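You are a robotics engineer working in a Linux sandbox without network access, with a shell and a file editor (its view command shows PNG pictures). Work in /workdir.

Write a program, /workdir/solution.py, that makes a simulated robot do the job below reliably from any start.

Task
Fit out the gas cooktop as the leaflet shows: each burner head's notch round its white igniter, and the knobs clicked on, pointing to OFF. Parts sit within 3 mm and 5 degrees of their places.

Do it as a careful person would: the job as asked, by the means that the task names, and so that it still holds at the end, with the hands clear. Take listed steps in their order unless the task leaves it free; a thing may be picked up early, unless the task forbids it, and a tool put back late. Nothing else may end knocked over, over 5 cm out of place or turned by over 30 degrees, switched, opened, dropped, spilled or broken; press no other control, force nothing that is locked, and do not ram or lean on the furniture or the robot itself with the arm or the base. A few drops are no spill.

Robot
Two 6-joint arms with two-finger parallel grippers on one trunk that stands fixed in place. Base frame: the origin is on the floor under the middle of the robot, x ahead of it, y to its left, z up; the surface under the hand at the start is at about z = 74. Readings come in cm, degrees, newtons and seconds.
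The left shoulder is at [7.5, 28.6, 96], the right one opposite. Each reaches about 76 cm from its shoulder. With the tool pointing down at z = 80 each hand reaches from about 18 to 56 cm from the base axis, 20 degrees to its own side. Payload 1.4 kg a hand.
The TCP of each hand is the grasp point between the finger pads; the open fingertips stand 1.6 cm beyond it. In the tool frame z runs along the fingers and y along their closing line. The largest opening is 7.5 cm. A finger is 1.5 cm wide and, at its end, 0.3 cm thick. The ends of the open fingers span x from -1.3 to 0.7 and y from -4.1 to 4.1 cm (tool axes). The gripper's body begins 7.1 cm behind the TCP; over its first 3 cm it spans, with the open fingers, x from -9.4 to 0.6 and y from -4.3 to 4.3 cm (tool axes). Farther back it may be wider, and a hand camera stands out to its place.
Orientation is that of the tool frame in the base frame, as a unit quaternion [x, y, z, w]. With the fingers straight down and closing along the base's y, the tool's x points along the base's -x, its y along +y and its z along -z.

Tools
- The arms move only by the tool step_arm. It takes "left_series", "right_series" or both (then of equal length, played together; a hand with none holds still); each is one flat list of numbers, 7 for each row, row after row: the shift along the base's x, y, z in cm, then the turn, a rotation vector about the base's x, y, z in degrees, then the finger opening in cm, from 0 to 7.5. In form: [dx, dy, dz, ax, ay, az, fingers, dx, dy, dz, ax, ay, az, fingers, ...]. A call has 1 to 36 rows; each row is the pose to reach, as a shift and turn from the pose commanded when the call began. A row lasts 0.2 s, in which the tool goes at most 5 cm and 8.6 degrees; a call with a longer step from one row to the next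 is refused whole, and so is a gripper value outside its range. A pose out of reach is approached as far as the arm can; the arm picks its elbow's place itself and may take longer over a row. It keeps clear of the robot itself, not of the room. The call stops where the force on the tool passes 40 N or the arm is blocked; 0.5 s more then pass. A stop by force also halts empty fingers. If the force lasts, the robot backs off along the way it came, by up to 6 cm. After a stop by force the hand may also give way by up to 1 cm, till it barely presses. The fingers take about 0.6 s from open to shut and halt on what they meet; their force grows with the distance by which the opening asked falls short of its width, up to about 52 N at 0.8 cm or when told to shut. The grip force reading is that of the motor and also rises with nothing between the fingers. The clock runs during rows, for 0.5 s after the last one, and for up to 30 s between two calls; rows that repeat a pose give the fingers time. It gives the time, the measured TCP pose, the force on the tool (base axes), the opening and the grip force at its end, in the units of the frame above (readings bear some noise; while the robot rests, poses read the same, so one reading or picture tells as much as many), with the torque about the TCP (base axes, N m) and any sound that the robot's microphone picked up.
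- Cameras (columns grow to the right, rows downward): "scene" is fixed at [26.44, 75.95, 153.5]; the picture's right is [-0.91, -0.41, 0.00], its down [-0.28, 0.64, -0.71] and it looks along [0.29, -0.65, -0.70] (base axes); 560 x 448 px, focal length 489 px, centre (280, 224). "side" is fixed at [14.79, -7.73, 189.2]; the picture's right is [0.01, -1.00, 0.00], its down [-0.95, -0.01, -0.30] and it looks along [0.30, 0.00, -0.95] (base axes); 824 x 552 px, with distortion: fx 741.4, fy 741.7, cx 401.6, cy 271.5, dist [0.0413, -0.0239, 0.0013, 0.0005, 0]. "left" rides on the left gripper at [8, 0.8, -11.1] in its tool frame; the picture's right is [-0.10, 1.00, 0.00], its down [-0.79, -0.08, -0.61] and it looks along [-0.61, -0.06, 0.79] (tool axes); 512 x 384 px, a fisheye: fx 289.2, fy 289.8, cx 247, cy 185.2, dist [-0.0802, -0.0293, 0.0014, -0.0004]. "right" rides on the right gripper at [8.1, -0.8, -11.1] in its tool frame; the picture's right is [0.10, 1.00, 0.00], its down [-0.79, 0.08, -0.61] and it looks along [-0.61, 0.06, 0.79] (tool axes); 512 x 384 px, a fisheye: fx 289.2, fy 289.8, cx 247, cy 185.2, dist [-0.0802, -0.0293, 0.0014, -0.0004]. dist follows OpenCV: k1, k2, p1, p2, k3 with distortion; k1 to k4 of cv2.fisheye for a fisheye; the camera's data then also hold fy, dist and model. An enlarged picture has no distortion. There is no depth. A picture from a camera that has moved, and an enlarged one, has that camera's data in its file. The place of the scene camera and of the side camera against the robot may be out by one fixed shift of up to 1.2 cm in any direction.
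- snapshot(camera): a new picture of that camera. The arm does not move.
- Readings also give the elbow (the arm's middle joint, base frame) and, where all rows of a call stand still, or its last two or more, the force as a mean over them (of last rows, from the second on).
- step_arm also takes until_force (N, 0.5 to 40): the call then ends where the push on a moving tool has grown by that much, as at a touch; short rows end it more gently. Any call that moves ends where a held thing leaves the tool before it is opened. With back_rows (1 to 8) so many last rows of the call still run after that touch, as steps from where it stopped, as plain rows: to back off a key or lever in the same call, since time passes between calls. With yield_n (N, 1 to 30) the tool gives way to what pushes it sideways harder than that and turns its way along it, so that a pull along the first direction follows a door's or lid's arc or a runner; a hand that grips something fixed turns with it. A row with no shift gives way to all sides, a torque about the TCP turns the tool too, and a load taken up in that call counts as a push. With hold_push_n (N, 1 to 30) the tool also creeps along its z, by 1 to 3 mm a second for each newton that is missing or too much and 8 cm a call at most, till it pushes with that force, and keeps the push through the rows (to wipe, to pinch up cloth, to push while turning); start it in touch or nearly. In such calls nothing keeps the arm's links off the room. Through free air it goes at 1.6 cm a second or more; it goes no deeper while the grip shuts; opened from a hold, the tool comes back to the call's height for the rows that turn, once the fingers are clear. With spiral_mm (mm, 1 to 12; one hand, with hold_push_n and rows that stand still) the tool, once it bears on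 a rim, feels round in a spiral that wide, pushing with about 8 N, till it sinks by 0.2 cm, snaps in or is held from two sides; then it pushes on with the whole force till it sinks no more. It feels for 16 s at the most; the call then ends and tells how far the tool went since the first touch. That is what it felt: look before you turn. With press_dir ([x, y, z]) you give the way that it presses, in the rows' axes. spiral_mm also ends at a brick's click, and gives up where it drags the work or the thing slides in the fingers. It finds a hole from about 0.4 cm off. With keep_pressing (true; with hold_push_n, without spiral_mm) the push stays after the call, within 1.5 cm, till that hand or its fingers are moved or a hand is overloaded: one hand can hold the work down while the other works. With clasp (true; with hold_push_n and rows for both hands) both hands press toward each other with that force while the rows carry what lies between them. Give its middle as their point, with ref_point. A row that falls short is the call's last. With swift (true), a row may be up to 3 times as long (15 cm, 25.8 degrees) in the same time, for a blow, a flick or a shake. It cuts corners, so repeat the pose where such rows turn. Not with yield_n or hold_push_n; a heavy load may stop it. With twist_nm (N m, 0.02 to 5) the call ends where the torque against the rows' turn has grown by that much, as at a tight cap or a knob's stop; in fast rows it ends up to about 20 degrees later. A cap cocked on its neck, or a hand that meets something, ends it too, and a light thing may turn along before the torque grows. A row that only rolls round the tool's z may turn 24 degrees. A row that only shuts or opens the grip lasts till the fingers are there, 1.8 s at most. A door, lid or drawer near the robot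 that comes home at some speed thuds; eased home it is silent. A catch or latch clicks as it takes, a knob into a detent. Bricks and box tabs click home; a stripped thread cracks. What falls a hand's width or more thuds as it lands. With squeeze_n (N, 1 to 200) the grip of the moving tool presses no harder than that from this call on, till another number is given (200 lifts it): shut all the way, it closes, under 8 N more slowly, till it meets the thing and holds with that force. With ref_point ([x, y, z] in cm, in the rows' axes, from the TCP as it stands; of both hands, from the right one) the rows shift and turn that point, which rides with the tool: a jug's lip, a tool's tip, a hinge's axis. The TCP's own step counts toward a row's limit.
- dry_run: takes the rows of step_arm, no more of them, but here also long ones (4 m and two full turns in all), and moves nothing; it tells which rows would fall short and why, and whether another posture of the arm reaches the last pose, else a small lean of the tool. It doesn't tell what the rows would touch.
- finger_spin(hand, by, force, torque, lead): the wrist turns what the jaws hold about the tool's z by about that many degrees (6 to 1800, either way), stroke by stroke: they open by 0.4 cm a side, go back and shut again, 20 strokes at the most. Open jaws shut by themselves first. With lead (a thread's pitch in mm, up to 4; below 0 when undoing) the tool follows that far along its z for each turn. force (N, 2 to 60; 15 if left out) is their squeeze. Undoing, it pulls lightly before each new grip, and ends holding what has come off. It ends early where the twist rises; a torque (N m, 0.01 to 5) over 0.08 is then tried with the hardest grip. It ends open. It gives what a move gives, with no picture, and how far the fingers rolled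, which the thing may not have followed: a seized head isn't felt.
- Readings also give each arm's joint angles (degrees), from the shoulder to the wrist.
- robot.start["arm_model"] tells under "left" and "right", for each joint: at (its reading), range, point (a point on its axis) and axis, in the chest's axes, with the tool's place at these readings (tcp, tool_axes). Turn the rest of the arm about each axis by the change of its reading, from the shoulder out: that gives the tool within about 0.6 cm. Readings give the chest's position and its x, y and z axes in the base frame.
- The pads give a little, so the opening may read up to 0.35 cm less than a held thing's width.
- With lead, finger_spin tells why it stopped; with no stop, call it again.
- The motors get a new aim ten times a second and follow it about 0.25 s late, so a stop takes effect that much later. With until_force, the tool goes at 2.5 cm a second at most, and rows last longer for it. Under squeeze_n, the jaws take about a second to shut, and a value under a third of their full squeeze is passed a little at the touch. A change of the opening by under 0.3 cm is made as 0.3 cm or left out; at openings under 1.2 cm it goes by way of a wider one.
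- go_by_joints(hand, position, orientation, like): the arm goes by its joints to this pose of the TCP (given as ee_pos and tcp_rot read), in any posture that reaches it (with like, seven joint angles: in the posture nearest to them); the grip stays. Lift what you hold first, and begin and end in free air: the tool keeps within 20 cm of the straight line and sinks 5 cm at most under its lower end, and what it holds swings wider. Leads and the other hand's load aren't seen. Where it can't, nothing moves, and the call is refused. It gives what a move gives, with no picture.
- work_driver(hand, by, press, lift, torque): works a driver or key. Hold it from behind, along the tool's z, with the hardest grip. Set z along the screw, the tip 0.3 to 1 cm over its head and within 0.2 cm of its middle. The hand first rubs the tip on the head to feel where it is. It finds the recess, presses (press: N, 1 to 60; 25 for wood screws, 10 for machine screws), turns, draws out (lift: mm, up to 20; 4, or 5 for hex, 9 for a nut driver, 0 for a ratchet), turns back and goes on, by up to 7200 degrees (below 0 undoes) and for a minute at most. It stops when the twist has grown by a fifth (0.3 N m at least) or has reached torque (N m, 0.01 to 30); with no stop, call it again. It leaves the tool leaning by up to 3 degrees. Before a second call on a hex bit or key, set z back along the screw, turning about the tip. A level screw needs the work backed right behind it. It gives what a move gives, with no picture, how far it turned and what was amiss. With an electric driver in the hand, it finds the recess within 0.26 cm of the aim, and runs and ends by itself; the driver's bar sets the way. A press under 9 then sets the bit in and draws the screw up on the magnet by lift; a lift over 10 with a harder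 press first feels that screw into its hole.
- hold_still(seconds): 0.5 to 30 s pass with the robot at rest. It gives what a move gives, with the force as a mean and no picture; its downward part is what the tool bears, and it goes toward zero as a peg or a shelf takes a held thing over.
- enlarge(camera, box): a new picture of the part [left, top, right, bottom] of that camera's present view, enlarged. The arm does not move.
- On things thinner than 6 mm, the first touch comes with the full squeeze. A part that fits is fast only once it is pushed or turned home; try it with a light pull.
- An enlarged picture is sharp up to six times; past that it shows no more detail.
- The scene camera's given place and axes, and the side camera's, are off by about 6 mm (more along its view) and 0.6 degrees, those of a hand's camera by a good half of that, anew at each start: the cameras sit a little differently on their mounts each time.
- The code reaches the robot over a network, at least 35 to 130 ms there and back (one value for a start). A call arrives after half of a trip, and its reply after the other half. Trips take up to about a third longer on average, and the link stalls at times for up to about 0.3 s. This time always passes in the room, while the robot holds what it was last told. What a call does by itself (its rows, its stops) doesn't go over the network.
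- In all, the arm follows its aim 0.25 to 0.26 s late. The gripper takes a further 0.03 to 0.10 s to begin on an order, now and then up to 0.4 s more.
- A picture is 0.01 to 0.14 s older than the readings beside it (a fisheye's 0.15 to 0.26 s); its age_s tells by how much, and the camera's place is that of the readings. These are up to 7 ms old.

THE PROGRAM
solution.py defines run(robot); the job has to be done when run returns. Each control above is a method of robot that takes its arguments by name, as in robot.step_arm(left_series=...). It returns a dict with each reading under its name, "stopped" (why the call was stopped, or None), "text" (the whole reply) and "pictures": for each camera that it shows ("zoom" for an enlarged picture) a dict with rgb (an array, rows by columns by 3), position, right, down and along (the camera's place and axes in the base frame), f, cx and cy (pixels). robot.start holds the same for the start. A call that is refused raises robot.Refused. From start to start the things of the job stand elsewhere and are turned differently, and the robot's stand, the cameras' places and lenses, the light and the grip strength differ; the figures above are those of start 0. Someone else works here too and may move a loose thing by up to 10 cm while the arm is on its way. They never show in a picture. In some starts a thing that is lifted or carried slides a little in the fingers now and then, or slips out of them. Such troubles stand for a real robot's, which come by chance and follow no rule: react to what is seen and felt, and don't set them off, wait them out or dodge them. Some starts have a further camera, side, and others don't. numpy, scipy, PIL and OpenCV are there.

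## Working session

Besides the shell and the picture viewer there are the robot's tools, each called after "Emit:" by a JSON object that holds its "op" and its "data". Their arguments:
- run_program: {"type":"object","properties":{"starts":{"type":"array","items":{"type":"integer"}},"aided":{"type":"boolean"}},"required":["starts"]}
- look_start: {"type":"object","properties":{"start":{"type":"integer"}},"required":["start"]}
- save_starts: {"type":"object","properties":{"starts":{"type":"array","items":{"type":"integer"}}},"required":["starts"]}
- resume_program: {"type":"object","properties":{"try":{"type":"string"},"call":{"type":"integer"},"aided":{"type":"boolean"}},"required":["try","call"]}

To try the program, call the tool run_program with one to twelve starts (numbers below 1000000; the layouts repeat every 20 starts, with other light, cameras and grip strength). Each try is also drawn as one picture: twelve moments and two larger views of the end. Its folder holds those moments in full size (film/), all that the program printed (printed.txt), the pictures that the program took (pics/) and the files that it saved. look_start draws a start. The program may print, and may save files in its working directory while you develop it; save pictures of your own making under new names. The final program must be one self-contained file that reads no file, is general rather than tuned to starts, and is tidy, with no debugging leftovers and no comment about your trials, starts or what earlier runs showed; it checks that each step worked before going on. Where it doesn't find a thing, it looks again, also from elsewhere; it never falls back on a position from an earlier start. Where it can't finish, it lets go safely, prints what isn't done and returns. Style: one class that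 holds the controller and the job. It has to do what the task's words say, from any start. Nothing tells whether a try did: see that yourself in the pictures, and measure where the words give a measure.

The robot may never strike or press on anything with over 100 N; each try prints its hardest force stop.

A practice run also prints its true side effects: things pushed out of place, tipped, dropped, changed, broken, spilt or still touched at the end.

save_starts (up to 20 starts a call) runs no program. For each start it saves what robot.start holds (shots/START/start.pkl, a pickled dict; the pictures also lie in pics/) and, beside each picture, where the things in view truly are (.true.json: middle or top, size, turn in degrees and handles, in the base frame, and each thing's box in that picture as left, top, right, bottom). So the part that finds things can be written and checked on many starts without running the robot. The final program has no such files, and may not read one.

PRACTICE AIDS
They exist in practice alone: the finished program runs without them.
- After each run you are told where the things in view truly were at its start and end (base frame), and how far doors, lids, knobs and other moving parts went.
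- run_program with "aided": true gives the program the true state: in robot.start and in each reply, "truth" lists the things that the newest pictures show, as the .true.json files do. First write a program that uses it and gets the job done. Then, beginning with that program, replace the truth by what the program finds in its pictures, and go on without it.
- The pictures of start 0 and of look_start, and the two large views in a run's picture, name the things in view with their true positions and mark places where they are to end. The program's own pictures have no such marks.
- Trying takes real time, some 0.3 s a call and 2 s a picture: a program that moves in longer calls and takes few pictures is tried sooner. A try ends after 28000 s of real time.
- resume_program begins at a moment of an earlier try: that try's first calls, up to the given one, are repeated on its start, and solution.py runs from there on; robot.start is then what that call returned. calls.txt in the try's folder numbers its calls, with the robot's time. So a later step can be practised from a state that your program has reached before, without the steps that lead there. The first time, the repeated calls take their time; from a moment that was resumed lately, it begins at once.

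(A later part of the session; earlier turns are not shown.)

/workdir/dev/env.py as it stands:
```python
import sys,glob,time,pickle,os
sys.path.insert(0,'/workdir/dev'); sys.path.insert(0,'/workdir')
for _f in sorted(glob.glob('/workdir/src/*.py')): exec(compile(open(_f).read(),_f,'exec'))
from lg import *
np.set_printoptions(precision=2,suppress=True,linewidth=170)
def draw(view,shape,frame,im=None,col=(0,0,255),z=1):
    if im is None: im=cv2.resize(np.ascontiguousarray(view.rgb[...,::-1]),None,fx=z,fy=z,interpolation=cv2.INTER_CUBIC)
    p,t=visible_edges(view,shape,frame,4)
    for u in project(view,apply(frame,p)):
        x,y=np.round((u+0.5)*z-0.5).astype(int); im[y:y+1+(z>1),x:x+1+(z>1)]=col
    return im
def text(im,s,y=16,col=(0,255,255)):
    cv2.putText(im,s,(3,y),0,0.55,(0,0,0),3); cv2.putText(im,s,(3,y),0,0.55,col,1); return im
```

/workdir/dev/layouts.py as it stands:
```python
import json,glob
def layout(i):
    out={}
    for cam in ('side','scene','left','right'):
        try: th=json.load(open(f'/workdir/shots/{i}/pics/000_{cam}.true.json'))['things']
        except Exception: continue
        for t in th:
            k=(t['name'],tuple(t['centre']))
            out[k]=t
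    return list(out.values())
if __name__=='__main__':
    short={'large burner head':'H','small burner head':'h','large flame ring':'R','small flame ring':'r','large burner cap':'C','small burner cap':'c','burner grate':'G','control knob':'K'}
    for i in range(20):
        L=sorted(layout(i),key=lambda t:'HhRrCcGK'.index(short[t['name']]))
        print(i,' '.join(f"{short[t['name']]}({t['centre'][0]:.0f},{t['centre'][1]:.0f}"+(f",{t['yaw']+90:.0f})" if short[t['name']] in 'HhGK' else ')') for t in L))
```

Emit:
{"op": "resume_program", "data": {"try": "011_start7", "call": 90, "aided": true}}

```text
start 7: the program ran to its end; ended at 155 s after 36 calls; force stops 0; side effects: none; picture: runs/012_start7/film.png
truly, at the start (base frame, cm): large burner head middle [35.4, -6.1, 75.2], turned 100.0 degrees; large flame ring middle [37.8, -15.7, 74.7], turned -8.0 degrees; large burner cap middle [42.7, -43.0, 74.7], turned -144.0 degrees; burner grate middle [69.6, 34.9, 76.9], turned 74.0 degrees; small burner head middle [28.9, 18.9, 75.2], turned -125.0 degrees; small flame ring middle [34.5, -27.8, 74.7], turned -70.0 degrees; small burner cap middle [51.2, -29.8, 74.7], turned 53.0 degrees; burner grate middle [69.3, -37.3, 76.9], turned 143.0 degrees; control knob middle [51.4, 22.9, 75.2], turned -160.0 degrees; control knob middle [46.3, 38.4, 75.2], turned 71.0 degrees
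truly, at the end (base frame, cm): large burner head middle [35.4, -6.1, 75.2], turned 100.0 degrees; large flame ring middle [37.8, -15.7, 74.7], turned -8.0 degrees; large burner cap middle [42.7, -43.0, 74.7], turned -144.0 degrees; burner grate middle [68.3, 35.5, 76.9], turned 75.0 degrees; small burner head middle [28.9, 18.9, 75.2], turned -125.0 degrees; small flame ring middle [34.5, -27.8, 74.7], turned -70.0 degrees; small burner cap middle [51.2, -29.8, 74.7], turned 53.0 degrees; burner grate middle [69.3, -37.3, 76.9], turned 143.0 degrees; control knob middle [51.4, 22.9, 75.2], turned -160.0 degrees; control knob middle [45.2, 2.5, 78.9], turned -89.0 degrees; cooktop leaflet middle [80.6, -1.4, 87.3], turned -96.0 degrees
grip0 [65.13, 36.44, 79.5] tilt 44.8 [0.0, -0.6, -0.4] 0.67 [69.6, 34.9, 76.9] 0 74.0 
 up [63.96, 36.36, 83.36] tilt 42.0 [0.0, 0.1, -6.1] 0.67 [68.2, 34.8, 80.3] 3 74.0 
 moved [64.08, 36.29, 83.69] tilt 42.4 [-1.6, -0.8, -4.3] 0.67 [68.4, 35.0, 80.8] 3 75.0 
 down [65.17, 36.57, 79.84] tilt 45.2 [0.1, 0.7, 0.5] 2.78 [69.2, 35.1, 76.9] 0 75.0 
grip1 [63.84, 36.76, 79.6] tilt 45.2 [2.0, 0.0, 0.6] 0.67 [69.1, 35.1, 76.9] 0 75.0 
 up [62.67, 36.69, 83.33] tilt 42.0 [0.7, -0.8, -6.8] 0.67 [67.7, 35.0, 80.1] 4 75.0 
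 moved [62.59, 36.85, 83.86] tilt 42.4 [-2.0, -0.4, -5.4] 0.67 [67.7, 35.4, 80.8] 3 75.0 
 down [63.78, 36.89, 79.86] tilt 45.2 [-1.1, 0.6, -0.9] 2.78 [68.7, 35.5, 76.9] 0 75.0 
grip2 [62.47, 37.27, 79.62] tilt 44.9 [1.0, -0.4, 0.5] 0.67 [68.7, 35.4, 76.9] 0 75.0 
 up [61.22, 37.07, 83.35] tilt 41.8 [0.2, 0.5, -5.8] 0.67 [67.2, 35.3, 80.1] 4 75.0 
 moved [61.43, 37.19, 83.75] tilt 42.2 [-2.1, -0.3, -5.8] 0.67 [67.4, 35.4, 80.6] 3 75.0 
 down [62.38, 37.33, 79.64] tilt 45.1 [0.2, -0.1, 1.0] 2.78 [68.3, 35.5, 76.9] 0 75.0
```

```bash
cd /workdir; cat dev/tplan.py
```

```text
exec(open('/workdir/dev/env.py').read())
from layouts import layout
def hob_of(i,st):
    # cooktop and leaflet from the raw start pictures
    fn=f'/workdir/tmp/hobs_{i}.pkl'
    if os.path.exists(fn): return pickle.load(open(fn,'rb'))
    res=[];lv=[]
    for cam in('side','scene'):
        p=dict(st['pictures'][cam])
        if 'dist' in p:
            K=np.array([[p['f'],0,p['cx']],[0,p['fy'],p['cy']],[0,0,1]]); p['rgb']=cv2.undistort(p['rgb'],K,np.array(p['dist']))
        v=make_view(p,camera_frame(p)); c=np.array([60,0,TABLE+PLATE]); pl=plan_view(v,c,42,7)
        m=max(scan(pl,COOKTOP_OUTLINE.shape,level_pose(c,0),20,1),key=lambda m:m[0])
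        f=find([v],COOKTOP_OUTLINE.shape,m[1],[1,1,1.0,.5,.5,1],20); res.append((f.score,f.pose,v))
    H=max(res,key=lambda r:r[0]+(0.2 if r is res[0] else 0))[1]; H=level_pose((*H[:2,3],77.4),0)
    for sc,P,v in res:
        v.frame=H@inverse(P)@v.frame
        f=find([v],LEAFLET.shape,H@pose((13,0,-PLATE)),[2.5,2,.1,.3,.5,5],80); lv.append(f)
    f=max(lv,key=lambda f:f.score); print('   leaflet',[round(f.score,2) for f in lv],(f.pose-H)[:3,3],round(yaw_of(f.pose)))
    pickle.dump((H,f.pose),open(fn,'wb')); return H,f.pose
def make_job(i):
    st=pickle.load(open(f'/workdir/shots/{i}/start.pkl','rb'))
    j=CooktopJob(SimpleNamespace(start=st)); j.cooktop.pose,j.leaflet.pose=hob_of(i,st); j.strip.pose=j.cooktop.pose@pose((-12,31.5,-PLATE))
    for t in layout(i):
        p=next(p for p in j.parts if p.kind.name==t['name'] and p.pose is None); p.pose=level_pose((*t['centre'][:2],74),t['yaw']+90)
    return j
def desc(F): return f"({F[0,3]:.0f},{F[1,3]:.0f} h{np.degrees(np.arctan2(-F[0,1],F[1,1])):.0f} t{180-lean_of(F):.0f})"
if __name__=='__main__':
  for i in map(int,sys.argv[1:]):
    j=make_job(i); t=time.time(); out=[]
    for seat in j.seats:
        for k in range(3):
            ms=[j.plan(p,seat) for p in j.parts if p.kind is seat.kind and not p.seat and p.pose is not None]
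            m=min(ms,key=lambda m:m.cost)
            if not np.isfinite(m.cost): out.append(f'{seat.kind.name}: IMPOSSIBLE'); break
            out.append(f"{seat.kind.name[:2]+seat.kind.name.split()[-1]}:{m.hand[0]}{m.cost:.0f}t{180-lean_of(m.grasp):.0f}"+('' if m.final else f'>({m.goal[0,3]:.0f},{m.goal[1,3]:.0f})'))
            m.part.pose=m.goal
            if m.final: m.part.seat=seat; break
            m.part.set_downs+=1
    print(i,j.cooktop.pose[:2,3].round(),f'{time.time()-t:.0f}s',' '.join(out),flush=True)
```

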